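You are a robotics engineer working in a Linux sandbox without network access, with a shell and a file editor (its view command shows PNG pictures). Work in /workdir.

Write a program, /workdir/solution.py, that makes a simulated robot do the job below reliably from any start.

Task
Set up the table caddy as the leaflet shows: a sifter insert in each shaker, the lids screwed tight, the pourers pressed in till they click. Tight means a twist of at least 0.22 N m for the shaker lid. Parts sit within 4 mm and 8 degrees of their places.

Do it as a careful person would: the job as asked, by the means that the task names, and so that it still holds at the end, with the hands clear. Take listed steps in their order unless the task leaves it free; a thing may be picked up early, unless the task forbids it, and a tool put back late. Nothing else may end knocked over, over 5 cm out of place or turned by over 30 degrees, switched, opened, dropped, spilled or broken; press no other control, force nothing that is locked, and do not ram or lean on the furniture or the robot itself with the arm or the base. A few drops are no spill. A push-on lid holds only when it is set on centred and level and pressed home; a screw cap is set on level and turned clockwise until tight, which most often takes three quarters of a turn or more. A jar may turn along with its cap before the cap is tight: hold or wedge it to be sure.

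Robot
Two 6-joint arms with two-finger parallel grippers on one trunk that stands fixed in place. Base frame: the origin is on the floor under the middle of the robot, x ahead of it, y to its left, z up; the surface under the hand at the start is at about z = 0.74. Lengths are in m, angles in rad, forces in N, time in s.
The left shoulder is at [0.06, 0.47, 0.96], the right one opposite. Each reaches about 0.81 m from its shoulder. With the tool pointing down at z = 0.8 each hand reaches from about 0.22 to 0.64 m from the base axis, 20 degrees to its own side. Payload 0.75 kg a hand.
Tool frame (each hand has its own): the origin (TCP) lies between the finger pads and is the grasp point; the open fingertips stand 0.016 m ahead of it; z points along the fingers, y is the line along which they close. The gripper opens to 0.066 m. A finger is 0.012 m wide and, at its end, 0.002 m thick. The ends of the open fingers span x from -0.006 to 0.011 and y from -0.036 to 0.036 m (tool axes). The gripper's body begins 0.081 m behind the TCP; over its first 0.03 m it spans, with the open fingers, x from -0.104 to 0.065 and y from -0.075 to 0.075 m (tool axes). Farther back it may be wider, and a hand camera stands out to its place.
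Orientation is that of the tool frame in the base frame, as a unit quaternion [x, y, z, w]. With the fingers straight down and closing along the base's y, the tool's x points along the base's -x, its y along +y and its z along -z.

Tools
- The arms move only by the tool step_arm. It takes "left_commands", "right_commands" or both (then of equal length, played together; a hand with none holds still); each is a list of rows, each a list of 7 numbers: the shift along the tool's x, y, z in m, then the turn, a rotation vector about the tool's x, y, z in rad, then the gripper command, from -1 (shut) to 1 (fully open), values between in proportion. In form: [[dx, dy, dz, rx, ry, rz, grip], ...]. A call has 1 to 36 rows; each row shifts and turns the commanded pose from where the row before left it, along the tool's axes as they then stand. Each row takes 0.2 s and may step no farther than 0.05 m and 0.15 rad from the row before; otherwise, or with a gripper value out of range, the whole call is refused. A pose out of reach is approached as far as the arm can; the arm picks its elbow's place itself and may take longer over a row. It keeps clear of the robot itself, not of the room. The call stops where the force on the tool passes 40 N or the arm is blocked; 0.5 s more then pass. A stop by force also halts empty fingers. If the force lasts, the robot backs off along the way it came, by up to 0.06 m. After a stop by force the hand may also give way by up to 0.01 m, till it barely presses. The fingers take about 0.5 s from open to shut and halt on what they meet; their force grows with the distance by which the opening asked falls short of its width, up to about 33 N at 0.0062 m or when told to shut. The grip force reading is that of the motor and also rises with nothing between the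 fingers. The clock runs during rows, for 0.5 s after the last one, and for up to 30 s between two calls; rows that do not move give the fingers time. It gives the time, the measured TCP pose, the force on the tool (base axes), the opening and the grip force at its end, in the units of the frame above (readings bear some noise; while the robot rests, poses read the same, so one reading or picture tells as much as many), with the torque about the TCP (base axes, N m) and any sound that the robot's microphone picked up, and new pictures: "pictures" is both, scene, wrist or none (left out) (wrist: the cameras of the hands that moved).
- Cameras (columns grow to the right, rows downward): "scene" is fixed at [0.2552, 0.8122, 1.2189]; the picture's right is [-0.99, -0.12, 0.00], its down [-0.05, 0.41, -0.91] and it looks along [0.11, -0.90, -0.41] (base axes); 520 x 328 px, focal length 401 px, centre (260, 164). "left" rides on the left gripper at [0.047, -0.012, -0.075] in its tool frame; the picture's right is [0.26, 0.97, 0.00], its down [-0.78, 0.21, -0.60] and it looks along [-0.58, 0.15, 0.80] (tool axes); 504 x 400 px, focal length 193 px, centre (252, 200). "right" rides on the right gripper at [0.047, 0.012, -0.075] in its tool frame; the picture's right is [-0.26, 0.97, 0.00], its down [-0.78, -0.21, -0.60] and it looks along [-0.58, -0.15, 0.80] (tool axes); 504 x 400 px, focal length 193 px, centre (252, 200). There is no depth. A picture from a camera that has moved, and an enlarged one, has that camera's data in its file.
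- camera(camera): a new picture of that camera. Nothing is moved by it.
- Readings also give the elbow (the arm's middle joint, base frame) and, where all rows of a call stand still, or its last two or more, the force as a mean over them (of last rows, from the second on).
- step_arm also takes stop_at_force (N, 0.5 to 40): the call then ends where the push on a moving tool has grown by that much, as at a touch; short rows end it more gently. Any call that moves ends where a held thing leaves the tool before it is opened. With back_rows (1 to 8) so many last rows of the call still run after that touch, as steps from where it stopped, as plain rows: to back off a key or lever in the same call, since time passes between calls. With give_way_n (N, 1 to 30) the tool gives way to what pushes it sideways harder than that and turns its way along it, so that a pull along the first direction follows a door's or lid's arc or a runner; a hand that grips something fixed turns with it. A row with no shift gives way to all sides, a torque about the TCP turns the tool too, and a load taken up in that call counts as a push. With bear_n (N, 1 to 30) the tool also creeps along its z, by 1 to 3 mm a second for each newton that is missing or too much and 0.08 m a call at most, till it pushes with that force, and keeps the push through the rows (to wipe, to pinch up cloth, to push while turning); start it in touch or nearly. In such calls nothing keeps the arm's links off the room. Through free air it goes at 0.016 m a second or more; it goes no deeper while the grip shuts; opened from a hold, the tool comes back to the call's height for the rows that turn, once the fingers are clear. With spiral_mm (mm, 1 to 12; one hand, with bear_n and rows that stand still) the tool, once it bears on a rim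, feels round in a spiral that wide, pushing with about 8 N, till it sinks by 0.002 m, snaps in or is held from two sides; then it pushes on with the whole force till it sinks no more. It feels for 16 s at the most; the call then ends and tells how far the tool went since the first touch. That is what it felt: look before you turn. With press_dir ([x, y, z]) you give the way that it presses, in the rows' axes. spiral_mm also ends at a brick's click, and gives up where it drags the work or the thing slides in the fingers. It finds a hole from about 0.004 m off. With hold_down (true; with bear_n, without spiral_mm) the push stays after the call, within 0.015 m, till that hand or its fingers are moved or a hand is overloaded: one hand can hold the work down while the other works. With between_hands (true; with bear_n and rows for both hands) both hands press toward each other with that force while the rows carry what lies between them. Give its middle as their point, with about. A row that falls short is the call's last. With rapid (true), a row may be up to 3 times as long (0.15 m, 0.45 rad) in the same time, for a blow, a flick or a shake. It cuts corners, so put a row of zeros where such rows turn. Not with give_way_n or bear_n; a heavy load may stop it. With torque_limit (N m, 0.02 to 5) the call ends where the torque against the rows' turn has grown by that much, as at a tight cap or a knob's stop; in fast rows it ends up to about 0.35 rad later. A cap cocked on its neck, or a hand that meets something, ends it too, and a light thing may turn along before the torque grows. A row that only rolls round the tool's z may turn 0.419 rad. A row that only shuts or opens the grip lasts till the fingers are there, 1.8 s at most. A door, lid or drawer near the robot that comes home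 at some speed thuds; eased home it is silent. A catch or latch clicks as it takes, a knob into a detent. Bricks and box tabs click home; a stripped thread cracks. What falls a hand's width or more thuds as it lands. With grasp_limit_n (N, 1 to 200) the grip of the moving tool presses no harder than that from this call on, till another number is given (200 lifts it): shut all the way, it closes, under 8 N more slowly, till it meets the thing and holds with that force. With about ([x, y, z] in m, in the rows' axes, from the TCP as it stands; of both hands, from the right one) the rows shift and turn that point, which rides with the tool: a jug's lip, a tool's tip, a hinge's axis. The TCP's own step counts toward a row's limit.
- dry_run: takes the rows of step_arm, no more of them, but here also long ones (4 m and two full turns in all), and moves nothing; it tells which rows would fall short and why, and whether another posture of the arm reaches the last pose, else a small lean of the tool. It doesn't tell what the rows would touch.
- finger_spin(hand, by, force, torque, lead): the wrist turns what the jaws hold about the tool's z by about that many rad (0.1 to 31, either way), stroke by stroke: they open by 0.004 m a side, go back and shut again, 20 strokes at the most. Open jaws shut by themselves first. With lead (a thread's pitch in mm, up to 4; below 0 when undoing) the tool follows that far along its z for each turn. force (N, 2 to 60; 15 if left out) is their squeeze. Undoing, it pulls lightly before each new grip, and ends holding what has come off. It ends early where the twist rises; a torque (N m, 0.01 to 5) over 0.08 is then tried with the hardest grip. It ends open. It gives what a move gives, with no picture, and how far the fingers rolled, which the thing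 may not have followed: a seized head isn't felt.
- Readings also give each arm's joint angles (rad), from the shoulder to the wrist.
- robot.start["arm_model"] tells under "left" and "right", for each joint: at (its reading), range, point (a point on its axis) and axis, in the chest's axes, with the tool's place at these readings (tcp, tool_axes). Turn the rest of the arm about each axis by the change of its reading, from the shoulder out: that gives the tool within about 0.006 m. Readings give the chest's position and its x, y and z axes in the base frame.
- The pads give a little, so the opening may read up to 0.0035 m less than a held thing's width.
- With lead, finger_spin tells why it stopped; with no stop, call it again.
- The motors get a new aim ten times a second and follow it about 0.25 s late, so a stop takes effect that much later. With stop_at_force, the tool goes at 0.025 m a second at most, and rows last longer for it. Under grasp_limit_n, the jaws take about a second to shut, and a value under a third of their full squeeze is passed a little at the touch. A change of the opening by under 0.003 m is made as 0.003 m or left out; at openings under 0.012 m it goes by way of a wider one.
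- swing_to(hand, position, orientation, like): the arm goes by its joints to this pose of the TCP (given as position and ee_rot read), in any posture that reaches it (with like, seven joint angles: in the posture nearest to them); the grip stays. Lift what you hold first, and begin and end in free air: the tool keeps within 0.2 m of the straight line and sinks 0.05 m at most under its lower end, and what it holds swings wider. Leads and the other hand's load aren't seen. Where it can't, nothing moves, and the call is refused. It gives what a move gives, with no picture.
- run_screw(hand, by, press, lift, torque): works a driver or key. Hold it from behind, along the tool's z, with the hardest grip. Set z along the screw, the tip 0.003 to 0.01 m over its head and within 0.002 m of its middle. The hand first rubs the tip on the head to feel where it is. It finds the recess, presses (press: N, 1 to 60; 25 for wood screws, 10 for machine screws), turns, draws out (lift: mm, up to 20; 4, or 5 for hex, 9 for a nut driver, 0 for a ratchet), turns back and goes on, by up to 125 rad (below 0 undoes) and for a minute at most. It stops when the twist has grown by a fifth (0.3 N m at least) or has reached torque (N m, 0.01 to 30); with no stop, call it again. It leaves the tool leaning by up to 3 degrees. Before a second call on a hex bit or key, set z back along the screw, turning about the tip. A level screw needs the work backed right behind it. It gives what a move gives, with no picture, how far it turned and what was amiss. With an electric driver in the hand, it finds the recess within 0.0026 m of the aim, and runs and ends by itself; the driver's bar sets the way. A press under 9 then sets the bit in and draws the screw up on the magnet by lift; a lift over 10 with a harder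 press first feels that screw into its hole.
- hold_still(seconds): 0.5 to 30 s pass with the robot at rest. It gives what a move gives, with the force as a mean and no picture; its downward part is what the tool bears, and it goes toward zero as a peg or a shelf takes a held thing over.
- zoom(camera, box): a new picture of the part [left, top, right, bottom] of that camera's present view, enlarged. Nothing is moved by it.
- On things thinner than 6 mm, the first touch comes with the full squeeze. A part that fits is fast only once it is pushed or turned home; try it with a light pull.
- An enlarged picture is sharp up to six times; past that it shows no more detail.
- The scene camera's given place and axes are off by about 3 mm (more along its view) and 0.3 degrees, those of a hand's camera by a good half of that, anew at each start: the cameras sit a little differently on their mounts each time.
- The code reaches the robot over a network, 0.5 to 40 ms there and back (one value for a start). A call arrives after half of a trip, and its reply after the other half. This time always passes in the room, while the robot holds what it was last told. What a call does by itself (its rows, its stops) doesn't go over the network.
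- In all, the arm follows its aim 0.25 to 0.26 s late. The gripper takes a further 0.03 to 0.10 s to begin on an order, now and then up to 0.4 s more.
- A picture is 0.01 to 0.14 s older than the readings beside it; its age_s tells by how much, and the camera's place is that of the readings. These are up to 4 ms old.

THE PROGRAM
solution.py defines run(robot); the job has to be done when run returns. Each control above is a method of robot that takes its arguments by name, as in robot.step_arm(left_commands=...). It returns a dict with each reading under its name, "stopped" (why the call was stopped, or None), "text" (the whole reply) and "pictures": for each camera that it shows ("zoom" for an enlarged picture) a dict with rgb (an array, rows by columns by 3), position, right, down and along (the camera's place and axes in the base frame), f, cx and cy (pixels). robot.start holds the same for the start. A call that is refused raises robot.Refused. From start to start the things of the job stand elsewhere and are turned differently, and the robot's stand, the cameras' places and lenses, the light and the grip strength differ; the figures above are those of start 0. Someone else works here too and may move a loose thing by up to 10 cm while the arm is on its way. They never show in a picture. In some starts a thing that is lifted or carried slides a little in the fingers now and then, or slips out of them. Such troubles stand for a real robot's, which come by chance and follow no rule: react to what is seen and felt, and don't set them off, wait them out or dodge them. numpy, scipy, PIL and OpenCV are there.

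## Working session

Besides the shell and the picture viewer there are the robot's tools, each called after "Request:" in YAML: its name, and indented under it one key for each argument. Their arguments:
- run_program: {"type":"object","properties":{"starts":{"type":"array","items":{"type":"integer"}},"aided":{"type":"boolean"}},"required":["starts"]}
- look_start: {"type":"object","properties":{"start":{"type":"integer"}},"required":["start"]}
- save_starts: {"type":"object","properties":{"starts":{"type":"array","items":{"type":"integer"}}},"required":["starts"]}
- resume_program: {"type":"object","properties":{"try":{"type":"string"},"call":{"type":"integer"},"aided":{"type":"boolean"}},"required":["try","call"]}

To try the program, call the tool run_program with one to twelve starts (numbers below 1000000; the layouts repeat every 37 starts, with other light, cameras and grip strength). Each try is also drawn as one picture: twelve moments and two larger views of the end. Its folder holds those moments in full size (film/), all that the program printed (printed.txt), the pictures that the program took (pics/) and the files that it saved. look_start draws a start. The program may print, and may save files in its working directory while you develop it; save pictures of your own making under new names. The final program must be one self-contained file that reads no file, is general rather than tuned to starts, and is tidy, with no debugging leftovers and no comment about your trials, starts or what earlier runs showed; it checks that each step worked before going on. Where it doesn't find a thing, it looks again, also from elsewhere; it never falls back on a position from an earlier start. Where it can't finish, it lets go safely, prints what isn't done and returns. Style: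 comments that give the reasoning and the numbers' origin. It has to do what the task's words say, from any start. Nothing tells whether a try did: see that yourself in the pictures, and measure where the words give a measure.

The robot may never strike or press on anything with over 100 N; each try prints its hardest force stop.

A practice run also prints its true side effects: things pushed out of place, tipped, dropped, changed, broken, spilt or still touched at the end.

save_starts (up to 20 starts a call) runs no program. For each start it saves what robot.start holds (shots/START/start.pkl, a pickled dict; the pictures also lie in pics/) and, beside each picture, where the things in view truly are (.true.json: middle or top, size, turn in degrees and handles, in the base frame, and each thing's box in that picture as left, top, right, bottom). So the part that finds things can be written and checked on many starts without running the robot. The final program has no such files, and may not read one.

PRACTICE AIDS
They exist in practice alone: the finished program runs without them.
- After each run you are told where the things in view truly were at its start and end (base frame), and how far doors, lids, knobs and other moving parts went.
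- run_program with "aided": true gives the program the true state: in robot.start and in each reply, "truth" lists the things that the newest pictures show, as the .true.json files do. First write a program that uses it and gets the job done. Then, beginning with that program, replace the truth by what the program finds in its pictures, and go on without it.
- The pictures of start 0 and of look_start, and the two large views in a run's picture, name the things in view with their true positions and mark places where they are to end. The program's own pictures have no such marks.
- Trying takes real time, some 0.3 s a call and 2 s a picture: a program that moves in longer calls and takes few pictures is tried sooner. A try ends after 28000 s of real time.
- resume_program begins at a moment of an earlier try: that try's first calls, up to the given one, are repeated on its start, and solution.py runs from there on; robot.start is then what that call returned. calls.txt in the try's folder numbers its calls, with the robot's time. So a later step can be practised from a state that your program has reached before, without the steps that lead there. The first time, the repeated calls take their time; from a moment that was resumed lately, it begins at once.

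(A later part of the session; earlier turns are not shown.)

```bash
cd /workdir && cat src/60_finding.py src/55_kinds.py
```

```text
# ---------------------------------------------------------------- finding the parts
SEARCH_STEP = 0.007
FIXED = 1e-4  # a sigma that holds an unknown in its place


def tilt_play(kind, T):
    """How far a resting part may tilt about the base's x and y: the card about its foot, since its
    holder is wider than itself, and other parts only where they do not rest on a flat side."""
    leans = T[2, 2] < 0.99 and (kind is POURER or abs(T[2, 2]) > 0.1)
    free = abs(T[:2, 0]).round() if kind is CARD else np.full(2, leans)
    return np.maximum(0.08 * free, FIXED)


def resting(kind, R, places):
    """Poses with the part's middle over these places (x, y, level), its lowest point on the level."""
    poses = np.tile(pose(R=R), (len(places), 1, 1))
    poses[:, :3, 3] = places - np.r_[(R @ kind.middle)[:2], (kind.hull @ R[2]).min()]
    return poses


def hide(views, solids):
    """Takes what is already known out of the pictures, so that it is not found again as something else."""
    for v in views:
        for corners in solids:
            if (apply(inv(v.T), corners)[:, 2] > 0.02).all():
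                cv2.fillConvexPoly(v.free, cv2.convexHull(np.round(v.project(corners)).astype(np.int32)), 0)


def table_cells(board, near=None, far=0.0):
    """Places on the board and on the table round it, from its front edge and the wall on."""
    cells = apply(board, grid(np.arange(-0.21, 0.39, SEARCH_STEP), np.arange(-0.6, 0.6, SEARCH_STEP), [0])) * [1, 1, 0]
    return cells if near is None else cells[norm(cells[:, :2] - near[:2]) < far]


def places_for(kind, stance, world, cells):
    """The cells where a part may rest in this stance, each with the height of what bears it."""
    board, tray = past_edge(world.board, BOARD_SIZE, cells), past_edge(world.tray, TRAY_SIZE, cells)
    upright = stance[0][2, 2]
    if kind is CARD:  # it stands only in its holder
        return cells[tray < 0] + UP * TRAY_Z
    if kind in (LID, INSERT) and 0.1 < upright < 0.99:
        return cells[abs(board - 0.005) < 0.012] + UP * TABLE_Z
    board[past_edge(world.caddy, CADDY_SIZE, cells) < 0] = np.nan
    rim = 0.012 if kind is INSERT else 0  # the tray's white corners would pass for inserts
    return np.vstack([cells[tray < -rim] + UP * TRAY_Z, cells[(board < 0.005) & (tray > rim)] + UP * BOARD_Z,
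                      cells[board > 0] + UP * TABLE_Z])


def shows_holes(views, T):
    """From 0 to 1: how plainly an insert's seven holes show, each darker than the face round it."""
    holes = level(np.vstack([[0, 0], ring(8, 6)]), 12.6) / 1000
    face = level(np.vstack([ring(4.2, 6), ring(8, 12)[1::2], ring(14, 6)]), 12.6) / 1000
    best = 0.0
    for v, R in itertools.product(views, turned(np.pi / 3, 6)):
        if unit(apply(inv(T), v.eye))[2] > 0.4 and v.sees(apply(T, face)).all():
            dark, light = (v.colours(v.project(apply(T, points @ R)))[:, 2] for points in (holes, face))
            best = max(best, np.sort(light)[3] - dark.max())
    return min(best / 0.1, 1)


def shows_picks(views, T):
    """From -0.4 to 0.6: how plainly a pot's top shows the fine stripes of toothpicks."""
    middle, stripes = apply(T, UP * 0.053), []
    for v in views:
        uv = v.project(middle) + grid(span(0.009, 0.001), span(0.009, 0.001)) / v.pixel_size(middle)
        if sample(v.free, uv, True).mean() > 0.9:
            light = v.colours(uv)[:, 2].reshape(19, 19)
            stripes.append(np.median(abs(light - cv2.blur(light, (5, 5)))))
    return min(np.median(stripes) / 0.05, 1) - 0.4 if stripes else 0.0


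def spout_turned(views, T, margin):
    """A standing pourer's heading shows only in the thin end of its spout, which stands out from
    what lies on both sides of it, and in its bright tip. Returns the pose at the heading that shows
    best, if that beats the present one by this factor."""
    turns, along = np.arange(120) * np.pi / 60, np.array([0.45, 0.6, 0.75, 0.9, 1])
    spouts = apply(T, np.c_[0.0082 * along, 0 * along, 0.0477 + 0.016 * along] @ rot_z(-turns))
    total, count = 0, 0.5
    for v in views:
        uv, size = v.project(spouts), v.pixel_size(spouts[0, 0])
        radius, blur = (0.0035 - 0.001 * along[:, None]) / size, max(1.2, 0.0007 / size)
        across = unit(uv[:, -1:] - uv[:, :1])[..., ::-1] * [1, -1]
        steps = [norm(v.colours(uv + side * across * (radius + blur)) - v.colours(uv + side * across * (radius - blur)))
                 for side in (1, -1)]
        tip = v.colours(uv[:, -1:])[..., 2] - v.colours(uv[:, -1:] + ring(radius[-1] + blur, 8))[..., 2]
        seen = v.sees(spouts).all(1)
        total += seen * (np.minimum(*steps)[:, :-1].clip(0, 0.3).mean(1) + tip.clip(0, 0.3).mean(1) / 2)
        count += seen
    scores = total / count
    scores += (np.roll(scores, 1) + np.roll(scores, -1)) / 2
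    return T @ pose(R=rot_z(turns[scores.argmax()])) if scores.max() > margin * scores[abs(wrap(turns)) < 0.1].max() else T


def nearest_views(views, place):
    return views and [v for v, good in zip(views, sharpest(views, place[None], 8)) if good[0]]


def verdict(kind, views, T):
    """How well a part shows at a pose, on the scale of kind.sure."""
    match = kind.shapes(T)[0].match(views, T[None], 0.002)[0]
    match *= 0.93 if tilt_play(kind, T).max() > FIXED else 1  # a leaning part fits more easily
    detail = {INSERT: shows_holes, POT: shows_picks}.get(kind)  # white and steel have a faint outline
    return match + (0.2 * detail(views, T) if detail else 0)


def polish(kind, views, T, far, turn, step):
    """The best pose on a fine grid near T, then fitted to the edges; with its match first."""
    middle, shape = apply(T, kind.middle), kind.shapes(T)[0]
    views = nearest_views(views, middle)
    if not views:
        return 0.0, T
    shifts = grid(span(far, step), span(far, step), [0])
    poses = np.vstack([np.tile(pose(middle, rot_z(yaw)) @ pose(-middle) @ T, (len(shifts), 1, 1)) for yaw in span(turn, 0.08)])
    poses[:, :3, 3] += np.tile(shifts, (len(poses) // len(shifts), 1))
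    T = poses[shape.match(views, poses, 1.3 * step).argmax()]
    T = shape.fit(views, T, [0.004, 0.004, 0.0004 if kind is CARD else 0.002, *tilt_play(kind, T), 0.06 if turn else FIXED])
    if kind is POURER and T[2, 2] > 0.99:
        T = spout_turned(views, T, 1)
    return verdict(kind, views, T), T


def settle(kind, views, T):
    """Like polish, for a part that may lie any way: among ever closer scattered poses."""
    views, chance = nearest_views(views, apply(T, kind.middle)), np.random.default_rng(0)
    if not views:
        return 0.0, T
    for size in (1, 0.7, 0.4, 0.25):
        twists = chance.normal(size=(1500, 6)) * size * [0.004, 0.004, 0.004, 0.12, 0.12, 0.25]
        poses = T @ pose(kind.middle + twists[:, :3], Rotation.from_rotvec(twists[:, 3:]).as_matrix()) @ pose(-kind.middle)
        T = poses[kind.shape.match(views, poses, 0.0015 + 0.0025 * size).argmax()]
    T = kind.shape.fit(views, T, [0.002] * 3 + [0.04] * 3, (0.002, 0.001))
    if T[2, 2] > 0.99:  # it simply stands
        T = flat_pose(*T[:2, 3], heading(T[:, 0]), T[2, 3])
    return verdict(kind, views, T), T


def best_few(kind, views, poses, count):
    """Of many poses the likeliest few, each at another place."""
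    if not len(poses):
        return
    shape, outline = kind.shapes(poses[-1])
    poses = poses[np.argsort(-outline.match(views, poses, 0.004, 4))[:150 * count]]
    scores = shape.match(views, poses, 0.004)
    middles = poses[:, :3, :3] @ kind.middle + poses[:, :3, 3]
    for _ in range(count):
        k = scores.argmax()
        if scores[k] > 0.1:
            yield poses[k]
        scores[norm(middles - middles[k]) < 0.025] = 0


def sightings(kind, stance, views, places, count):
    """The best few places for one stance, as (match, pose)."""
    return [polish(kind, views, T, 0.005, 0.16 * (len(stance) > 1), 0.0025)
            for T in best_few(kind, views, np.vstack([resting(kind, R, places) for R in stance]), count)]


def tumbled(kind, world, cells):
    """The poses in which a part may have come to rest over these cells: at any angle, on whatever
    is there, and borne on both sides of its middle."""
    heights, poses = world.heights(), []
    ground = np.where(world.pockets() & (heights.plain < CADDY_Z + 0.001), CADDY_Z - POCKET_DEPTH, heights.plain)
    rolls = turned(kind.period, 1 + 2 * bool(kind.period) + 2 * (kind is POURER))
    for tilt in np.arange(8) * np.pi / 12:
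        for R in (R @ roll for R in tilted(tilt, 1 + int(21 * np.sin(tilt))) for roll in rolls):
            body = (kind.body - kind.middle) @ R.T
            under = heights.cells(cells[:, :1] + body[:, 0], cells[:, 1:2] + body[:, 1])
            z = (ground[under] - body[:, 2]).max(1, keepdims=True)
            bears, along = heights.wide[1][under] > z + body[:, 2] - 0.2 * kind.radius, body[:, :2] @ R[:2, 2]
            stays = bears[:, along >= 0].any(1) & bears[:, along <= 0].any(1) & (z[:, 0] < CADDY_Z + kind.radius)
            poses.append(pose(np.c_[cells[:, :2], z][stays] - R @ kind.middle, R))
    return np.vstack(poses)


def look_round(kind, views, world, middle, far):
    """The best (match, pose) in any stance within `far` of a place."""
    cells = grid(span(far, SEARCH_STEP), span(far, SEARCH_STEP), [0]) + middle * [1, 1, 0]
    found = [f for stance in kind.stances
             for f in sightings(kind, stance, views, places_for(kind, stance, world, cells), 1)]
    return max(found, key=lambda f: f[0], default=(0.0, None))


def right_way_round(kind, views, world, match, T):
    """A lying part looks much the same turned about its label, or about the middle of its wall.
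    What has toppled off the board most often points away from it."""
    if abs(T[2, 2]) > 0.1 or kind not in BOTTLES + [POT]:
        return match, T
    plain = kind.shape.paints == (kind.key or "mirror")
    centre = apply(T, kind.shape.points[plain].mean(0))
    other = polish(kind, views, pose(centre, rot_z(np.pi)) @ pose(-centre) @ T, 0.005, 0.08, 0.0025)
    outward = np.diff(past_edge(world.board, BOARD_SIZE, centre + np.outer([0, 0.01], T[:3, 2])))[0] / 0.01
    keep = match + 0.1 * outward * (T[2, 3] < BOARD_Z + 0.016) > other[0]
    return max(match, other[0]), T if keep else other[1]


def find_tray(views, world):
    """The tray is the one large patch on the board that is neither yellow nor wood."""
    grey = from_above(views, [~np.logical_or(*board_and_wood(v)) for v in views], TRAY_Z)
    cells = level(TABLE_CORNER + 0.004 * np.argwhere(grey >= 0), 0)
    grey *= (past_edge(world.board, BOARD_SIZE, cells) < -0.01).reshape(grey.shape)
    tray = best_box(grey, TRAY_SIZE, span(np.pi / 2, 0.04))
    return None if tray is None else flat_pose(*tray, TRAY_Z)


def find_leaflet(views, world):
    """It stands behind the board and faces the robot."""
    poses = np.array([world.board @ flat_pose(*t, TABLE_Z - BOARD_Z)
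                      for t in grid(np.arange(0.16, 0.3, 0.008), span(0.2, 0.008), span(0.24, 0.04))])
    return LEAFLET.fit(views, poses[LEAFLET.match(views, poses, 0.006).argmax()],
                       [0.005, 0.005, FIXED, FIXED, FIXED, 0.03], (0.006, 0.003))


def find_parts(views, world, near=None, far=0.0, share=1.0):
    """Adds the parts that the world still lacks, if they reach this share of a sure match.
    Returns faint sightings of any not found.

    Standing parts on the board come first, being quick to find; the search widens for the rest.
    Near a given place it also takes in parts that lean on something or lie on the caddy."""
    views, cells, faint = [v.copy() for v in views], table_cells(world.board, near, far), []
    hide(views, [s for p in world.parts for s in p.solids] + [world.caddy_solid()] * (near is None)
         + [apply(world.leaflet, on_leaflet(-212, 212, 0, 303) / 1000)])
    for wide, kind in itertools.product((False, True)[near is not None:], world.lacking):
        missing = WANTED[kind] - len(world.of(kind))
        some = cells if wide else cells[past_edge(world.board, BOARD_SIZE, cells) < 0.01]
        if not (missing and len(some) and views):
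            continue
        seen = [f for stance in kind.stances[:None if wide else 1]
                for f in sightings(kind, stance, views, places_for(kind, stance, world, some), missing + 1)]
        if wide and near is not None:
            seen += [settle(kind, views, T) for T in best_few(kind, views, tumbled(kind, world, some), missing + 2)]
        for match, T in sorted(seen, key=lambda f: -f[0]):
            middle = apply(T, kind.middle)
            if not missing or match < 0.5 * kind.sure or not any(v.sees(middle) for v in views):
                continue
            match, T = right_way_round(kind, views, world, *max(
                polish(kind, views, T, 0, 0, 0.002), look_round(kind, views, world, middle, 0.007), key=lambda f: f[0]))
            if any(look_round(rival, views, world, middle, 0.035)[0] > match for rival in world.lacking
                   if kind.key and rival.key == kind.key and rival is not kind):
                continue  # a part of the other bottle with a label of this colour
            if match > kind.sure * share if wide else match > kind.sure and T[2, 2] > 0.99:
                world.parts.append(Part(kind, T))
                world.parts[-1].match = match  #D
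                hide(views, world.parts[-1].solids)
                missing -= 1
            elif wide and all(other is not kind or norm(place - middle) > 0.025 for _, other, place in faint):
                faint.append((match / kind.sure, kind, middle))
    return sorted((f for f in faint if f[1] in world.lacking), key=lambda f: -f[0])
# ---------------------------------------------------------------- the kinds of parts

def tilted(angle, count):
    """Tipped by an angle towards each of several headings."""
    return [rot_z(a) @ rot_y(angle) for a in np.arange(count) * 2 * np.pi / count]


def turned(period, count):
    return [rot_z(a) for a in np.arange(count) * period / count]


def sketch(edges, count=48):
    """A few pieces that stand for them all in a first, wide search."""
    edges = [e for e in edges if e[5] != "glass" and (not e[4].any() or e[4][2] == 1)]
    total = np.cumsum([e[6] for e in edges])
    picked = np.unique(np.searchsorted(total, (np.arange(count) + 0.5) / count * total[-1]))
    return [(*edges[k][:6], total[-1] / len(picked)) for k in picked]


class Kind:
    """solids: (outline, from, to) in mm, which together hold the part.
    period: the turn about z after which it is the same again; 0 for a round part.
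    key: the paint of its label, if it has one. stances: the ways it may stand or lie.
    sure: a match that only the true part reaches; other places stay under 0.7 of it."""

    def __init__(self, name, edges, solids, period, key, stances, sure, sunk=22):
        self.name, self.period, self.key, self.stances, self.sure = name, period, key, stances, sure
        self.shape, self.sketch = Shape(edges), Shape(sketch(edges))
        # What still shows once it is in its place.
        self.seated = Shape([e for e in edges if e[0][2] > sunk])
        self.solids = [np.vstack([level(outline, z0), level(outline, z1)]) / 1000 for outline, z0, z1 in solids]
        self.hull = np.vstack(self.solids)
        # Points all over it, a centimetre or two apart.
        self.body = np.vstack([np.linspace(*np.split(s, 2), int(np.ptp(s[:, 2]) / 0.015) + 2).reshape(-1, 3)
                               for s in self.solids])
        self.height = self.hull[:, 2].max()
        self.middle = UP * self.height / 2
        self.radius = norm(self.hull - self.middle).max()

    def shapes(self, T):
        """Its shape and its sketch at such a pose. A standing pourer's plug is hidden in its holder or
        under its collar, and a lying one shows little but the outlines that a sketch leaves out."""
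        if self is POURER:
            return 2 * [self.seated if T[2, 2] > 0.9 else self.shape]
        return self.shape, self.sketch


# A bottle is square with cut corners. It stands, lies on a side, or lies on a cut corner.
BODY = np.array([(22.5, 17.5), (17.5, 22.5), (-17.5, 22.5), (-22.5, 17.5)])
BODY = np.vstack([BODY, -BODY])
BOTTLE_STANCES = [turned(np.pi / 2, 6), tilted(np.pi / 2, 24), [R @ rot_z(np.pi / 4) for R in tilted(np.pi / 2, 24)]]


def shaker(name, label, contents):
    return Kind(name, bottle_edges(label, contents, 34.2, 21.3, 51.5, 65, 78, 19, 16),
                [(BODY, 0, 60), (ring(19, 12), 60, 78)], np.pi / 2, label, BOTTLE_STANCES, 0.4)


def cruet(name, label, contents):
    return Kind(name, bottle_edges(label, contents, 63, 20.6, 79, 106, 122, 12.2, 8.7),
                [(BODY, 0, 90), (ring(19, 12), 90, 100), (ring(12.2, 12), 100, 122)], np.pi / 2, label,
                BOTTLE_STANCES, 0.4)


SHAKERS = [shaker("chilli flakes", "red", "flakes"), shaker("oregano", "green", "oregano"),
           shaker("cheese", "yellow", "cheese"), shaker("salt", "blue", "salt")]
CRUETS = [cruet("olive oil", "green", "olive"), cruet("chilli oil", "red", "red oil"),
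          cruet("vinegar", "purple", "vinegar")]
BOTTLES = SHAKERS + CRUETS
# Lids and inserts that have slid off the board lean on its edge.
INSERT = Kind("insert", insert_edges(), [(ring(15, 12), 0, 7.4), (ring(18, 12), 7.4, 13)], 0, None,
              [[np.eye(3)], tilted(0.8, 12)], 0.55, 7)
LID = Kind("lid", lid_edges(), [(ring(23, 12), 0, 20)], 0, None, [[np.eye(3)], tilted(0.53, 12)], 0.65, -1)
POT = Kind("toothpicks", pot_edges(), [(ring(15, 12), 0, 44), (ring(12, 12), 44, 62)], 0, None,
           [[np.eye(3)], tilted(np.pi / 2, 18), tilted(0.55, 8)], 0.45)
CARD = Kind("card", card_edges(), [(SHEET, 0, 100)], np.pi, None,
            [[R @ rot_x(lean) for R in turned(np.pi, 18) for lean in (0, -0.08, 0.08)]], 0.3)
POURER = Kind("pourer", pourer_edges(), [(ring(8.5, 12), 0, 18), (ring(12.5, 12), 18, 30), (ring(7.5, 8) + (3.5, 0), 30, 64)],
              2 * np.pi, None, [[np.eye(3)], tilted(np.pi / 2, 24)], 0.5, 17)
WANTED = {**dict.fromkeys(BOTTLES, 1), LID: 4, INSERT: 4, POURER: 3, CARD: 1, POT: 1}
# In the hand, a pale wall is seen from close by and mirrors what is round it. The pot's bevel shows best.
HELD = {INSERT: Shape(tube(18, 7.4, 12.2, "mirror", 0.7, (True, False)) + disc(18, 12.6, "white")
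                      + skyline(18.1, 12.6, "mirror", 0.7) + tube(15, 0.5, 7.4, "mirror", 0.7, (True, False))),
        POT: Shape(tube(15, 0, 42.5, "mirror", 0.5, (True, False))
                   + wall(level(ring(15), 42.5), level(ring(13.5), 44), "steel", 3.0, (True, False)))}
# A pourer's collar, and its spout from the bend on. The bright cap and the tip's face count most.
COLLAR = Shape([(*e[:6], e[6] * (3 if e[5] == "steel" else 1)) for e in pourer_edges() if 17 < e[0][2] < 31])
SPOUT = Shape([(*e[:6], e[6] * (1 if e[4].any() else 4)) for e in pourer_edges() if e[0][2] > 48])
CADDY, LEAFLET = Shape(caddy_edges()), Shape(leaflet_edges())
```

```bash
cd /workdir && cat src/64_planning.py; cat dev/t104.py; cat dev/rp.py
```

```text
# ---------------------------------------------------------------- planning
REGRASP = 3.0  # the cost of setting a part down on its way, to take it again
STRAYING = 20.0  # the cost of drawing the caddy farther than it may stay
# How the open hand may come to a part: how far out of square, how much wider than usual, and the cost.
# Only a lying bottle is taken out of square, by two sides; it rolls as the pads close.
APPROACHES = np.array([(0, 0, 0), (0, -0.007, 3), (0.35, 0.01, 2), (-0.35, 0.01, 2)])
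LID_OPENING = 0.056  # the lid is 0.046 wide


def free_spots(heights, radius, count):
    """Places on the board with nothing within a radius: roomy ones, and spread all over it."""
    clear = (abs(heights.plain - BOARD_Z) < 0.001).reshape(MAP_SHAPE)
    room = cv2.distanceTransform(clear.astype(np.uint8), cv2.DIST_L2, 5) * MAP_STEP
    places = level(MAP_CORNER + (np.argwhere(room > radius) + 0.5) * MAP_STEP, BOARD_Z)
    room, apart, spots = room[room > radius], np.full(len(places), 0.1), []
    while len(spots) < count and apart.max(initial=0) > 0.03:
        spots.append(places[(apart * np.minimum(room, 0.07) * (apart > 0.03)).argmax()])
        apart = np.minimum(apart, norm(places - spots[-1]))
    return np.array(spots).reshape(-1, 3)


def put_downs(world, heights, kind, stance=None):
    """Poses in which a part can wait, upright unless a stance is given. Small parts can also wait on
    the caddy, which often takes up all the room that both hands reach."""
    pockets = [world.caddy @ pose([*PLACES[k.name][:2], -POCKET_DEPTH]) for k in CRUETS if world.is_free(k.name)]
    upright, more = stance is None, []
    if kind is CARD and upright:  # from corner to corner of a pocket, leaning on its rim
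        poses = [T @ pose(R=R @ rot_z(np.pi / 4) @ rot_x(0.19)) for T in pockets for R in turned(2 * np.pi, 4)]
        return np.reshape(poses, (-1, 4, 4))
    if kind is POT and upright:
        more = pockets
    if kind in (LID, INSERT) and upright:  # where the walls between the pockets meet the back wall
        more = [world.caddy @ pose([x, 0.06, 0]) for x in (-0.07, 0, 0.07)]
    stance = turned(kind.period, 1 + 3 * (kind in BOTTLES) + 5 * (kind is POURER)) if upright else stance
    spots = free_spots(heights, norm(kind.hull[:, :2]).max() + 0.005, 40 if len(stance) == 1 else 20)
    poses = np.vstack([resting(kind, R, spots) for R in stance])
    poses = poses[[past_edge(world.board, BOARD_SIZE, apply(T, kind.hull)).max() < -0.006 for T in poses]]
    more = np.reshape(more, (-1, 4, 4))
    return np.vstack([poses[heights.room(poses, kind.body, -0.002) > 1],
                      more[heights.room(more, kind.body, -POCKET_DEPTH - 0.002) > 1]])


def shunned(tools, failed):
    """The cost of coming with the hand turned much as it was when something went wrong."""
    return sum(3 * np.exp(-norm(tools[..., :3, :3] - T[:3, :3]).sum(-1)) for T in failed)


class Leg:
    """One carry: this arm takes the part by a grasp and brings it to a seat, or to a pose on the board."""

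    def __init__(self, cost, part, arm, hold, approach, width, goal, seat):
        self.cost, self.part, self.arm, self.hold, self.width = cost, part, arm, hold, width
        self.goal, self.seat = goal, seat
        self.taking = pose(R=rot_z(approach[0])) @ hold  # the tool in the part's frame before the pads square it
        self.opening = opening_for(width + approach[1])


class Planner:
    """Finds the cheapest way for a part to a seat, with up to two stops on the way."""

    def __init__(self, world, arms):
        self.world, self.arms, self.known = world, arms, {}

    def remember(self, key, compute):
            self.known[key] = compute()

    def taking(self, part):
        """For each arm and grasp: its cost, and the turn and the approach that have this cost."""
        def compute():
            heights, grasps = self.world.heights(part, *(part.seat.under if part.seat else [])), GRASPS[part.kind]
            cost = []
            for roll, wider, extra in APPROACHES[:4 if part.kind in BOTTLES and abs(part.pose[2, 2]) < 0.6 else 2]:
                T = part.pose @ pose(R=rot_z(roll))
                some, tools = grasp_efforts(self.arms, heights, part.kind, T[None], wider=wider)[0], T @ grasps.poses
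                some[:, (grasps.width != 0.045) & (roll != 0)] = np.inf
                lever = norm((backed(tools, -PAD)[..., :3, 3] - apply(T, 0.85 * part.kind.middle))[..., :2])
                extra += 8 * (lever > 0.036)  # a bottle that lies would pivot about its neck
                cost.append(some + extra + shunned(tools, part.failed))
            cost = np.array(cost)
            return cost.min((0, 3)) + grasps.cost, cost.min(0).argmin(-1), APPROACHES[cost.min(3).argmin(0)]
        return self.remember(part, compute)

    def seat_efforts(self, seat, heights, turn=np.eye(4)):
        """The hand needs room at the seat, and also while the part is tipped on its way in."""
        cost = grasp_efforts(self.arms, heights, seat.kind, (seat.pose @ turn)[None])[0]
        for a, arm in enumerate(self.arms):
            T = tipped(seat, arm, rise=-EASING[seat.kind][3]) @ turn
            cost[a] = np.maximum(cost[a], grasp_efforts([arm], heights, seat.kind, T[None], backs=(0,))[0, 0])
        grasps = GRASPS[seat.kind]
        return cost + grasps.seat_cost[:, None] + shunned(seat.pose @ turn @ grasps.poses, seat.failed)

    def seating(self, seat, *others, gone=None):
        """As it will be once the seats `others` are filled, and the part `gone` is in the hand."""
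        def compute():
            extra = [Part(s.kind, s.pose) for s in others]
            self.world.parts += extra
            heights = self.world.heights(gone, *seat.under)
            del self.world.parts[len(self.world.parts) - len(extra):]
            return cheapest(self.seat_efforts(seat, heights))
        return self.remember((seat, others, gone), compute)

    def least(self, seat, *others):
        return (self.seating(seat, *others)[0] + GRASPS[seat.kind].cost).min()

    def stops(self, part, seats):
        """Poses to set a part down at, the seat of each if any, and their grasps' costs and turns."""
        kind, lying = part.kind, bool(abs(part.pose[2, 2]) < 0.6)
        leaning = bool(kind in (LID, INSERT) and part.pose[2, 2] < 0.8)
        rolled = bool(lying and kind.period == np.pi / 2 and abs(part.pose[2, :2]).min() > 0.4)

        def compute():
            heights, poses = self.world.heights(), []
            # A lying part may first have to be turned round, to be taken from its top end.
            # A flat one that leans far may be let go tilted, to rock back onto its foot.
            for stance in ([None] + lying * [[R @ rot_z(np.pi / 4 * rolled) for R in tilted(np.pi / 2, 12)]]
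                           + leaning * [tilted(0.6, 6)]):
                poses += list(put_downs(self.world, heights, kind, stance))
            stops, cost = [(T, None) for T in poses], grasp_efforts(self.arms, heights, kind, np.reshape(poses, (-1, 4, 4)))
            for seat in seats if kind is POURER else []:  # it can wait loosely in any cruet, turned any way
                heights, turns = self.world.heights(*seat.under), [pose(R=R) for R in turned(2 * np.pi, 12)]
                stops += [(seat.pose @ turn, seat) for turn in turns]
                cost = np.vstack([cost, [self.seat_efforts(seat, heights, turn) for turn in turns]])
            return stops, *cheapest(cost)
        return self.remember((id(GRASPS[kind]), lying, rolled, leaning), compute)

    def first_leg(self, part, seat, seats):
        """The first carry of the best way, with the whole way's cost; None if there is none."""
        grasps = GRASPS[part.kind]
        take, take_turn, approach = self.taking(part)
        put, put_turn = self.seating(seat, gone=part if norm(part.middle - seat.mouth[:3, 3]) < 0.2 else None)

        def leg(costs, turns, goal, to):
            a, g = np.unravel_index(costs.argmin(), costs.shape)
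            hold = grasps.poses[g, take_turn[a, g]]
            # The part's frame is turned by one of its equal turns, so that the hold stays the same.
            return Leg(costs[a, g], part, self.arms[a], hold, approach[a, g], grasps.width[g],
                       goal @ grasps.poses[g, turns[a, g]] @ inv(hold), to)

        best = leg(take + put, put_turn, seat.pose, seat)
        if best.cost > REGRASP + 0.3 and np.isfinite(take.min() + put.min()):
            stops, cost, turn = self.stops(part, seats)
            if stops:
                onward = (cost + grasps.cost + put).min((1, 2)) + REGRASP
                if ((take + cost).min((1, 2)) + onward).min() > 4 * REGRASP:
                    onward = np.minimum(onward, (cost + grasps.cost + (cost + onward[:, None, None]).min(0)).min((1, 2)) + REGRASP)
                total = take + cost + onward[:, None, None]
                k = total.min((1, 2)).argmin()
                best = min(best, leg(total[k], turn[k], *stops[k]), key=lambda leg: leg.cost)
        return best if np.isfinite(best.cost) else None

    def next_leg(self, pairs):
        """Of these (part, seat) pairs, the one to go on with: a cheap one, and before all one whose
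        seat would be hard to get at once the others are filled. The pourers begin far from the tray,
        so that one can be handed over in a nearer cruet."""
        seats = list(dict.fromkeys(seat for _, seat in pairs))
        empty = [s for s in seats if s.occupant is None]
        legs = []
        for part, seat in pairs:
            leg = self.first_leg(part, seat, empty) if seat.occupant in (None, part) else None
            if leg:
                now, last = self.least(seat), self.least(seat, *(s for s in empty if s is not seat))
                far = norm((seat.mouth - self.world.tray)[:2, 3]) * (seat.kind is POURER)
                legs.append((min(leg.cost, 8) - 2 * min(last - now, 8) - 100 * far - 50 * bool(part.seat), leg))
        return min(legs, key=lambda pair: pair[0], default=(0, None))[1]


# How a part is eased in: it is tipped, its lowest point dips into the mouth, slides to the
# mouth's wall, which centres it, and then it is set upright. The numbers are the distance of
# that point from the axis, the angle, how far inside the wall it dips, how deep, how far it is
# pushed past the wall, and how deep it is set upright. A lid goes over its neck, so its lowest
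# point starts outside. A shaker rocks in its pocket, so its neck gives way to an insert by up
# to 7 mm. A pourer's plug tapers, so it goes straight in.
EASING = {**dict.fromkeys(SHAKERS, (0.030, 0.15, 0.003, 0.003, 0.0012, 0.006)),
          **dict.fromkeys(CRUETS, (0.030, 0.12, 0.003, 0.003, 0.0012, 0.006)),
          POT: (0.015, 0.2, 0.003, 0.003, 0.0012, 0.006), INSERT: (0.015, 0.27, 0.0035, 0.0035, 0.005, 0.004),
          LID: (0.020, 0.2, -0.002, 0.006, 0.0009, 0.009), CARD: (0.028, 0.25, 0.006, 0.008, 0.0012, 0.008),
          POURER: (0.008, 0, -0.0007, 0.003, 0, 0.005)}


def low_side(seat, arm):
    """A part is tipped towards the shoulder, since a soft arm that presses down drifts the other
    way; a bottle over its nearest corner, the card over its nearer end."""
    mouth = seat.mouth
    turn = heading(arm.shoulder - mouth[:3, 3]) - heading(mouth[:, 0])
    if seat.kind.period == np.pi / 2:
        turn -= wrap(turn - np.pi / 4, np.pi / 2)
    elif seat.kind is CARD:
        turn -= wrap(turn, np.pi)
    return compass(heading(mouth[:, 0]) + turn)


def tipped(seat, arm, share=1.0, slide=0.0, rise=0.0, mouth=None):
    """The part's pose over its seat, tipped by a share of its angle, then slid and raised."""
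    reach, angle = EASING[seat.kind][:2]
    mouth, side = seat.mouth if mouth is None else mouth, low_side(seat, arm)
    low = mouth[:3, 3] + side * reach
    return pose(low + side * slide + UP * rise, rot(np.cross(UP, side) * angle * share)) @ pose(-low) @ mouth


def twist_plan(world, arms, lid):
    """The arm and the run of tool poses, clockwise from above, for the strokes that turn a lid.
    A long run needs few strokes, and an upright hand turns by its wrist alone."""
    heights, best = world.heights(lid, *lid.seat.under), (np.inf, None, None)
    for arm, holds in itertools.product(arms, GRASPS[LID].poses[:, ::-1]):
        tools = lid.pose @ holds
        cost = effort(arm, heights, tools, LID_OPENING)
        cost[~(norm(arm.inverse(tools) - arm.inverse(np.roll(tools, 1, 0))) < 1)] = np.inf  # the wrist's range ends there
        entry = effort(arm, heights, tools, LID_OPENING, (0.02, 0.045, STAND_OFF))
        for first, count in itertools.product(range(len(tools)), range(3, 11)):
            run = (first + np.arange(count)) % len(tools)
            total = cost[run].max() + entry[run].max() / 2 + 16 / (count - 1) + 2 * (1 + tools[0, 2, 2]) + holds[0, 2, 0] / 2
            if total < best[0]:
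                best = total, arm, holds[run]
    return best[1:]


def spout_plan(world, arms, pourer, angle):
    """The arm, and the run of tool poses, for turning a pourer where it sits."""
    grasps, poses = GRASPS[POURER], pourer.pose @ pose(R=rot_z(np.linspace(0, angle, 3)))
    cost = grasp_efforts(arms, world.heights(pourer, *pourer.seat.under), POURER, poses).max(0)[..., 0]
    cost += grasps.cost + grasps.seat_cost
    a, g = np.unravel_index(cost.argmin(), cost.shape)
    return arms[a] if np.isfinite(cost[a, g]) else None, poses @ grasps.poses[g, 0]


def seats_cost(world, arms, caddy):
    """What the empty seats will cost, each in its turn, with the caddy at this pose."""
    model, costs = World(world.board, caddy), []
    model.leaflet = world.leaflet
    for seats, real_seats in zip(model.steps, world.steps):
        costs += [Planner(model, arms).least(seat) for seat, real in zip(seats, real_seats) if not real.filled]
        for seat in seats:
            model.parts.append(Part(seat.kind, seat.pose))
            model.parts[-1].seat = seat
    return np.minimum(costs, 3 * STRAYING)


def wall_grasp(world, arms, shift):
    """The cost, arm, tool pose and width for sliding the caddy by a wall between two empty pockets.
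    The pull should pass near its middle, or it turns."""
    heights, best = world.heights(caddy_top=-POCKET_DEPTH), (np.inf, None, None, 0)
    for one, other in itertools.combinations([k.name for k in BOTTLES if world.is_free(k.name)], 2):
        a, b = (apply(world.caddy, [*PLACES[name][:2], -0.009]) for name in (one, other))
        if norm(b - a) < 0.075:
            tools = np.array([pose((a + b) / 2) @ grasp(0, heading(b - a) + side * np.pi / 2, lean)
                              for side in (1, -1) for lean in span(0.6, 0.15)])
            lever = abs(np.cross((a + b) / 2 - world.caddy[:3, 3], unit(shift))[2])
            for arm in arms:
                cost = 60 * lever + 3 * (1 + tools[:, 2, 2]) + np.maximum(
                    *(effort(arm, heights, pose(by) @ tools, 0.04, (0, 0.03, STAND_OFF)) for by in (0 * shift, shift)))
                best = min(best, (cost.min(), arm, tools[cost.argmin()], norm(b - a) - PLACES[one][2]), key=lambda g: g[0])
    return best


def slide_plan(world, arms, due):
    """At the board's far edge some seats are out of easy reach. Returns the shift that helps most, whether
    it strays, and the grasp for it; or None. The caddy is to end within 0.05 m of where it stood; it
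    strays farther only if one of the `due` seats cannot be reached otherwise, and is brought back
    before the cruets take up its last handholds."""
    now = np.r_[seats_cost(world, arms, world.caddy), STRAYING * (world.strayed and due[0].kind in CRUETS)]
    if now.max() < 6:
        return None
    urgent = any(Planner(world, arms).least(seat) > STRAYING for seat in due)
    heights = world.heights(*(p for p in world.parts if world.on_caddy(p.pose)), caddy_top=BOARD_Z - CADDY_Z)
    foot = level(rectangle(0, 0, *CADDY_SIZE, 0.008)[0][:, :2], BOARD_Z - CADDY_Z + 0.003)
    best, plan = now.sum() - 4, None
    for far, way in grid([0.025, 0.038] + urgent * [0.08], np.pi + span(1.2, 0.4)):
        shift, strays = (world.first_caddy - world.caddy)[:3, 3] + far * compass(way), bool(far > 0.05)
        path = pose(np.outer(np.linspace(0.2, 1, 9), shift)) @ world.caddy
        steady = past_edge(world.board, BOARD_SIZE, path[-1, :3, 3]) < -0.05  # it would tip over the board's edge
        if steady and norm(shift) > 0.012 and heights.room(path, foot).min() > 0:
            cost, *hold = wall_grasp(world, arms, shift)
            if np.isfinite(cost):
                cost = cost / 2 + seats_cost(world, arms, path[-1]).sum() + STRAYING * strays
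                if cost < best:
                    best, plan = cost, (shift, strays, *hold)
    return plan
from rp import *
import sys,glob
def case(run):
    L=[l for l in legs(run) if l['kind'] is CARD and l['seat']=='card'][0]
    job=ck(run,L['c']+1);arm=next(a for a in job.arms if a.name==L['arm']);w=job.world
    w.strayed=False
    leg=Planner(w,job.arms).next_leg([(w.of(CARD)[0],w.steps[4][0])])
    return L,job,arm,leg
out=[]
for run in sys.argv[1:]:
    L,job,arm,leg=case(run)
    cs=[e[0] for e in L['ev'] if e[1]=='held'][:3]
    for c in cs:
        v=vw(run,c,arm,.001);T=v.tool@inv(leg.hold)
        im=v.rgb[...,::-1].copy()
        P=apply(T,np.array([[-.028,0,0],[.028,0,0],[.028,0,.1],[-.028,0,.1]]))
        pts=np.vstack([np.linspace(a,b,30) for a,b in zip(P,np.roll(P,-1,0))]);pts=pts[apply(inv(v.T),pts)[:,2]>.01]
        for p in v.project(pts): cv2.circle(im,tuple(p.astype(int)),1,(255,0,255),-1)
        cv2.putText(im,f'{run[-3:]} {c} {L["lean"]}',(4,390),0,.55,(255,0,255),1);out.append(im)
tile(out)
from viz import *
import sol,os,re
from sp import files,tile
def ck(run,c):
    n=max(int(f) for f in os.listdir(f'/workdir/runs/{run}/ck') if int(f)<c);return loadck(f'/workdir/runs/{run}/ck/{n}')
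def vw(run,c,arm,gap):
    f=files(run)[c];p=json.load(open(f[:-3]+'json'));p['rgb']=np.array(Image.open(f).convert('RGB'))
    v=View(p);v.kin=arm;v.joints=arm.inverse(v.given@inv(arm.mount));v.T=v.true_pose();v.mask_fingers(gap);v.tool=arm.true_pose(v.joints);return v
def legs(run):
    out=[]
    for l in open(f'/workdir/runs/{run}/log.txt'):
        w=l.split()
        if len(w)>2 and w[2]=='LEG':
            m=re.match(r'(\d+) \S+ LEG (.*) (left|right) (\S+) (\S+) (\S+) (\S+) \[(.*?)\] (.*) \[(.*)\]',l);g=m.groups()
            out.append(dict(c=int(g[0]),kind=KN[g[1]],arm=g[2],w=float(g[4]),z=float(g[5]),lean=float(g[6]),p=np.array(g[7].split(),float),seat=g[8],ev=[]))
        elif out and len(w)>2 and w[0].isdigit(): out[-1]['ev'].append((int(w[0]),w[2],l))
    return out
def over(v,shape,T,col=(255,0,255)):
    im=v.rgb.copy();w=shape.showing(apply(inv(T),v.eye)[None])[0]>.2
    A,B=(v.project(apply(T,shape.points[w]+s*shape.along[w])) for s in(-.001,.001))
    for a,b in zip(A,B): cv2.line(im,tuple(np.clip(a*8,-9e3,9e3).astype(int)),tuple(np.clip(b*8,-9e3,9e3).astype(int)),col,1,cv2.LINE_AA,3)
    return im[...,::-1].copy()
```

```bash
cd /workdir && cat src/50_shapes.py
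```

```text
# ---------------------------------------------------------------- the parts' shapes
# A shape is a list of short edge pieces. Its frame lies in the middle of its foot, z up.
# Measures are in mm here, taken from close pictures of the parts.

def ring(radius, count=20):
    a = np.arange(count) * 2 * np.pi / count
    return np.c_[np.cos(a), np.sin(a)] * radius * 2 / (1 + np.cos(np.pi / count))


def square(half, corner):
    """A square with rounded corners."""
    return np.array([(half - corner) * np.sqrt(2) * compass((k + 0.5) * np.pi / 2)[:2]
                     + corner * compass((k + j / 2) * np.pi / 2)[:2] for k in range(4) for j in range(3)])


def edge(a, b, normal, outward, paint, weight, beyond=None):
    """Pieces of about 9 mm. A face's edge shows while the face does; the edge between two
    faces of a round wall (`beyond` is the second) shows where it is the wall's outline."""
    count = max(1, int(round(norm(b - a) / 9)))
    return [(a + (b - a) * (k + 0.5) / count, unit(b - a), normal, outward,
             np.zeros(3) if beyond is None else beyond, paint, weight * norm(b - a) / count)
            for k in range(count)]


def face(corners, paint, weight=1.0, hole=False):
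    """A flat face or a mark on one; its corners go anticlockwise seen from outside."""
    corners = np.array(corners, float)
    following = np.roll(corners, -1, 0)
    normal = unit(np.cross(corners, following).sum(0))
    return sum((edge(a, b, normal, np.cross(unit(b - a), normal) * (-1 if hole else 1), paint, weight)
                for a, b in zip(corners, following)), [])


def level(outline, z):
    return np.c_[outline, np.full(len(outline), z)]


def wall(low, high, paint, weight=1.0, rims=(True, True)):
    """The wall between two outlines."""
    along = unit(np.roll(low, -1, 0) - low)
    normals = unit(np.cross(along, high - low))
    pieces = []
    for k, n in enumerate(normals):
        j, rise = (k + 1) % len(low), np.cross(n, along[k])
        pieces += edge(low[k], high[k], n, unit(n + normals[k - 1]), paint, weight, normals[k - 1])
        if rims[0]:
            pieces += edge(low[k], low[j], n, -rise, paint, weight)
        if rims[1]:
            pieces += edge(high[k], high[j], n, rise, paint, weight)
    return pieces


def block(outline, z0, z1, paint, top=None, weight=1.0):
    low, high = level(outline, z0), level(outline, z1)
    return (wall(low, high, paint, weight, (True, False)) + face(high, top or paint, weight)
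            + face(low[::-1], paint, weight))


def marks(left, right, low, high, distance, sides, paint, weight):
    """The same oblong mark on several upright sides, the first of them facing along y."""
    corners = np.array([[distance, left, low], [distance, right, low], [distance, right, high], [distance, left, high]])
    return sum((face(corners @ rot_z(np.pi / 2 + 2 * np.pi * k / sides).T, paint, weight) for k in range(sides)), [])


def tube(radius, z0, z1, paint, weight=1.0, rims=(False, False), count=20):
    return wall(level(ring(radius, count), z0), level(ring(radius, count), z1), paint, weight, rims)


def disc(radius, z, paint, weight=1.0, hole=False, at=(0, 0), count=20):
    return face(level(ring(radius, count) + at, z), paint, weight, hole)


def skyline(radius, z, paint, weight=1.0):
    """The top rim of a round wall, where it is the part's outline."""
    corners = level(ring(radius), z)
    return sum((edge(a, b, n, unit(n + UP), paint, weight, UP) for a, b in zip(corners, np.roll(corners, -1, 0))
                for n in [np.cross(unit(b - a), UP)]), [])


def bottle_edges(label, contents, label_z, inner, filled, neck_z, height, neck, bore):
    return (marks(-15.3, 15.3, label_z - 8.1, label_z + 8.1, 22.6, 4, label, 2.0)
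            + block(square(inner, 3.5), 3, filled, contents, weight=0.7)
            + tube(neck, neck_z, height, "glass", 0.3)
            + disc(neck, height, "glass", 0.3) + disc(bore, height, "glass", 0.3, True))


def insert_edges():
    return (tube(18, 7, 12.2, "white", 0.3, (True, False)) + disc(18.2, 12.5, "white", 0.5) + skyline(18.1, 12.6, "white")
            + disc(2.4, 12.5, "black", 4.0, count=6)
            + tube(14.7, 0, 3, "white", 0.4, (True, False)) + face(level(ring(15), 0)[::-1], "white", 0.5))


def lid_edges():
    return (tube(22.5, 0.5, 19, "black", 1.0, (True, False)) + disc(22.3, 19.6, "lid top")
            + face(level(ring(22.5), 0.5)[::-1], "black"))


def pot_edges():
    return (tube(15, 0, 42.5, "mirror", 0.5, (True, False)) + disc(14.8, 43, "steel")
            + face(level(ring(14.8), 0)[::-1], "mirror")
            + tube(11, 46, 61, "picks", 1.0, (True, True), 12))


SHEET = np.array([(28, 1), (-28, 1), (-28, -1), (28, -1)])


def card_edges():
    """The sheet above its holder, its red band, and the stem and the bar of its number."""
    return (wall(level(SHEET, 15), level(SHEET, 100), "mirror", 0.7, (False, False)) + face(level(SHEET, 100), "paper", 0.5)
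            + marks(-28, 28, 93.2, 100, 1, 2, "red", 1.0)
            + marks(3.3, 11.5, 29.5, 72, 1, 2, "red", 1.0) + marks(-15.5, 15.5, 37, 43.5, 1, 2, "red", 1.0))


def pourer_edges():
    """Its plug, which is narrower at the foot; the collar and its cap; the spout, bent towards x."""
    knee, tip = (level(ring(radius, 8), 0) @ rot_y(bend).T + at
                 for radius, bend, at in [(3.5, 0.25, (0, 0, 47.7)), (2.5, 0.5, (8.2, 0, 63.7))])
    return (wall(level(ring(6.1, 12), 1), level(ring(8.1, 12), 5.6), "black", 1.0, (True, False))
            + tube(8.1, 5.6, 13, "black", count=12) + face(level(ring(6.1, 12), 1)[::-1], "black", 0.5)
            + tube(12.5, 18, 26.5, "black", 1.0, (True, False)) + disc(12.5, 27.5, "black")
            + face(level(ring(12.5), 18)[::-1], "black", 0.5)
            + disc(8.2, 30.2, "steel", count=12)
            + wall(level(ring(4.5, 8), 32), knee, "mirror", 0.5, (False, False))
            + wall(knee, tip, "mirror", 0.5, (False, False)) + face(tip, "mirror"))


def caddy_edges():
    """The rim of its top and of each pocket."""
    def oblong(x, y, length, width):
        return level((np.array([(-1, -1), (1, -1), (1, 1), (-1, 1)]) * (length / 2, width / 2) + (x, y)) * 1000, 0)
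    return face(oblong(0, 0, *CADDY_SIZE), "rim", 0.5) + sum((face(oblong(*p), "wood", hole=True) for p in PLACES.values()), [])


def on_leaflet(left, right, low, high):
    """An oblong on the leaflet, which leans back by 30 degrees; x points away from its reader."""
    return np.array([(v / 2, -u, v * 0.866) for u, v in [(left, low), (right, low), (right, high), (left, high)]])


def leaflet_edges():
    """The sheet, and its dark plan of the caddy."""
    return face(on_leaflet(-212, 212, 3, 303), "paper", 0.3)[::3] + face(on_leaflet(38, 162, 15, 83), "brown")[::2]


# Each paint as close pictures show it: its hue in degrees (the heading of the first two
# `tones`), how widely that strays, the least and the most saturation, and whether it is darker
# (-1) or lighter (1) than what lies beside it. Glare pales a colour and the board tinges it.
PAINTS = {
    "red": (15, 0.2, 0.3, 3, -1), "flakes": (45, 0.25, 0.15, 3, 0), "red oil": (25, 0.3, 0.08, 3, 0),
    "green": (116, 0.16, 0.25, 3, -1), "oregano": (105, 0.16, 0.1, 3, 0), "olive": (93, 0.1, 0.08, 3, 0),
    "yellow": (77, 0.1, 0.42, 3, -1), "cheese": (85, 0.16, 0.06, 0.5, 0),
    "blue": (230, 0.16, 0.12, 3, -1), "salt": (76, 0.16, -0.15, 0.17, 0),
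    "purple": (-29, 0.3, 0.12, 3, -1), "vinegar": (70, 0.16, -0.1, 0.4, 0),
    "white": (56, 0.16, -0.15, 0.16, 1), "black": (62, 0.16, -0.15, 0.6, -1),
    "lid top": (68, 0.16, -0.15, 0.17, 0), "steel": (62, 0.16, -0.15, 0.2, 1),
    "mirror": (70, 0.16, -0.15, 0.7, 0), "picks": (66, 0.1, 0.1, 0.7, 0),
    "paper": (40, 0.16, -0.15, 0.25, 0), "glass": (90, 0.16, -0.3, 0.6, 0),
    "brown": (42, 0.25, 0.05, 3, -1), "wood": (42, 0.25, 0.05, 3, 1), "rim": (42, 0.25, 0.05, 3, 0),
}


def paint_table(paints):
    hue, *rest = np.float32([PAINTS[p] for p in paints]).T
    return np.array([np.cos(np.radians(hue)), np.sin(np.radians(hue)), *rest])


def likeness(colours, c, s, strays, least, most):
    """From 0 to 1: how well colours match a paint, whose hue has this cosine and sine."""
    along = colours[..., 0] * c + colours[..., 1] * s
    across = (colours[..., 1] * c - colours[..., 0] * s) / (0.035 + strays * abs(along))
    return np.clip(np.minimum(along - least, most - along) * 10 + 0.5, 0, 1) * np.exp(-0.5 * across ** 2)


class Shape:
    def __init__(self, pieces):
        points, along, normal, outward, beyond, paints, weight = zip(*pieces)
        self.along, self.normal, self.outward, self.beyond = np.float32([along, normal, outward, beyond])
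        self.points, self.weight = np.float32(points) / 1000, np.float32(weight) / 1000
        self.paints = np.array(paints)
        self.looks, self.tone = np.split(paint_table(paints), [5])
        self.tone = self.tone[0]
        self.outline = self.beyond.any(1)
        self.middle = (self.points.min(0) + self.points.max(0)) / 2

    def squeezed(self, way, share):
        twin = copy.copy(self)
        twin.points = np.float32(self.points - np.outer(self.points @ way, way) * (1 - share))
        return twin

    def showing(self, eyes):
        """How plainly each piece shows from these places (n, 3) in the shape's frame."""
        facing = eyes @ self.normal.T - (self.points * self.normal).sum(1)
        turns_away = facing * (eyes @ self.beyond.T - (self.points * self.beyond).sum(1)) < 0
        facing /= norm(eyes - self.middle)[:, None]
        return np.where(self.outline, turns_away, np.clip((facing - 0.1) * 2.5, 0, 1))

    def evidence(self, view, poses, straddle):
        """For each pose, the summed match of the pieces that show, and their summed weight.

        A piece matches where its paint lies `straddle` m inside it and another colour outside."""
        local = np.float32(inv(view.T)) @ poses
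        weight = self.showing(-np.einsum("kji,kj->ki", local[:, :3, :3], local[:, :3, 3])) * self.weight
        shown = np.flatnonzero(weight)
        k, n = np.divmod(shown, len(self.weight))
        ends = []  # pixels as complex numbers
        for s in (0, straddle):
            points = np.vstack([(self.points + np.float32(s) * self.outward).T, np.ones_like(self.weight)])
            x, y, z = ((local[:, axis] @ points).take(shown) for axis in range(3))
            ends.append((x + 1j * y) * (np.float32(view.f) / np.maximum(z, 1e-4)) + complex(*view.centre))
        across = ends[1] - ends[0]
        across *= np.maximum(1.7 / (abs(across) + 1e-6), 1)  # a picture blurs an edge over 3 pixels
        sides = [uv.view(np.float32).reshape(-1, 2) for uv in (ends[0] - across, ends[0] + across)]
        weight = weight.take(shown) * sample(view.free, sides[0], True) * sample(view.free, sides[1], True)
        inside, outside = map(view.colours, sides)
        step, tone = inside - outside, self.tone[n]
        contrast = np.hypot(step[:, 0], step[:, 1]) + np.where(tone, tone * step[:, 2], abs(step[:, 2]))
        match = likeness(inside, *self.looks.take(n, 1)) * np.clip(contrast * 4 - 0.15, 0, 1)
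        return np.bincount(k, weight * match, len(poses)), np.bincount(k, weight, len(poses))

    def match(self, views, poses, straddle, count=8):
        """From 0 to 1: how well the sharpest few views show this shape at each pose."""
        middles, poses = poses[:, :3, :3] @ self.middle + poses[:, :3, 3], np.float32(poses)
        cells, cell_of = np.unique(np.round(middles / 0.015) @ [1, 1j, 1e-3], return_index=True, return_inverse=True)[1:]
        best = sharpest(views, middles[cells], count)
        good, seen = np.zeros(len(poses)), np.full(len(poses), 0.15 * self.weight.sum())
        batch = 200000 // len(self.weight)
        for view, chosen in zip(views, best):
            used = np.flatnonzero(chosen[cell_of])
            for k in range(0, len(used), batch):
                some = used[k:k + batch]
                a, b = self.evidence(view, poses[some], straddle)
                good[some] += a
                seen[some] += b
        return good / seen

    def snap(self, view, T, reach):
        """Finds the pieces within `reach` m. Returns them, their pixels, normals and the pixels' size."""
        size, R = view.pixel_size(apply(T, self.middle)), T[:3, :3].T
        n = (self.showing(apply(inv(T), view.eye)[None])[0] > 0.3) & view.sees(apply(T, self.points))
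        n &= self.paints != "picks"  # they have no sharp outline
        if reach > 0.0015:
            n &= self.paints != "glass"  # too faint to be told from other edges nearby
        if not n.any():
            return np.zeros((0, 3)), np.zeros((0, 2)), np.zeros((0, 2)), size
        uv, normal, strength = view.snap(apply(T, self.points[n]), self.outward[n] @ R, self.along[n] @ R,
                                         max(reach / size, 1.5), self.tone[n])
        ok = strength > 0.04
        return self.points[n][ok], uv[ok], normal[ok], size

    def fit(self, views, T, sigma, reaches=(0.003, 0.002, 0.001)):
        return fit_edges([(self, T, v) for v in views], apply(T, self.middle), sigma, reaches) @ T


def fit_edges(members, middle, sigma, reaches=(0.003, 0.002, 0.001), x=np.zeros(6)):
    """The one move that lays the edges of all members (shape, pose, view) on their pictures'.

    sigma tells how far they may shift and turn about `middle`; reaches, how far to look in each round."""
    def move(x):
        return nudged(pose(middle), x) @ pose(-middle)

    def residual(x):
        M = move(x)
        return np.concatenate([((v.project(apply(M @ T, p)) - uv) * normal).sum(1) * size
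                               for (_, T, v), (p, uv, normal, size) in zip(members, edges)])

    for reach in reaches:
        edges = [shape.snap(v, move(x) @ T, reach) for shape, T, v in members]
        x = robust_fit(residual, sigma, reach / 2, x)[0]
    return move(x)
```

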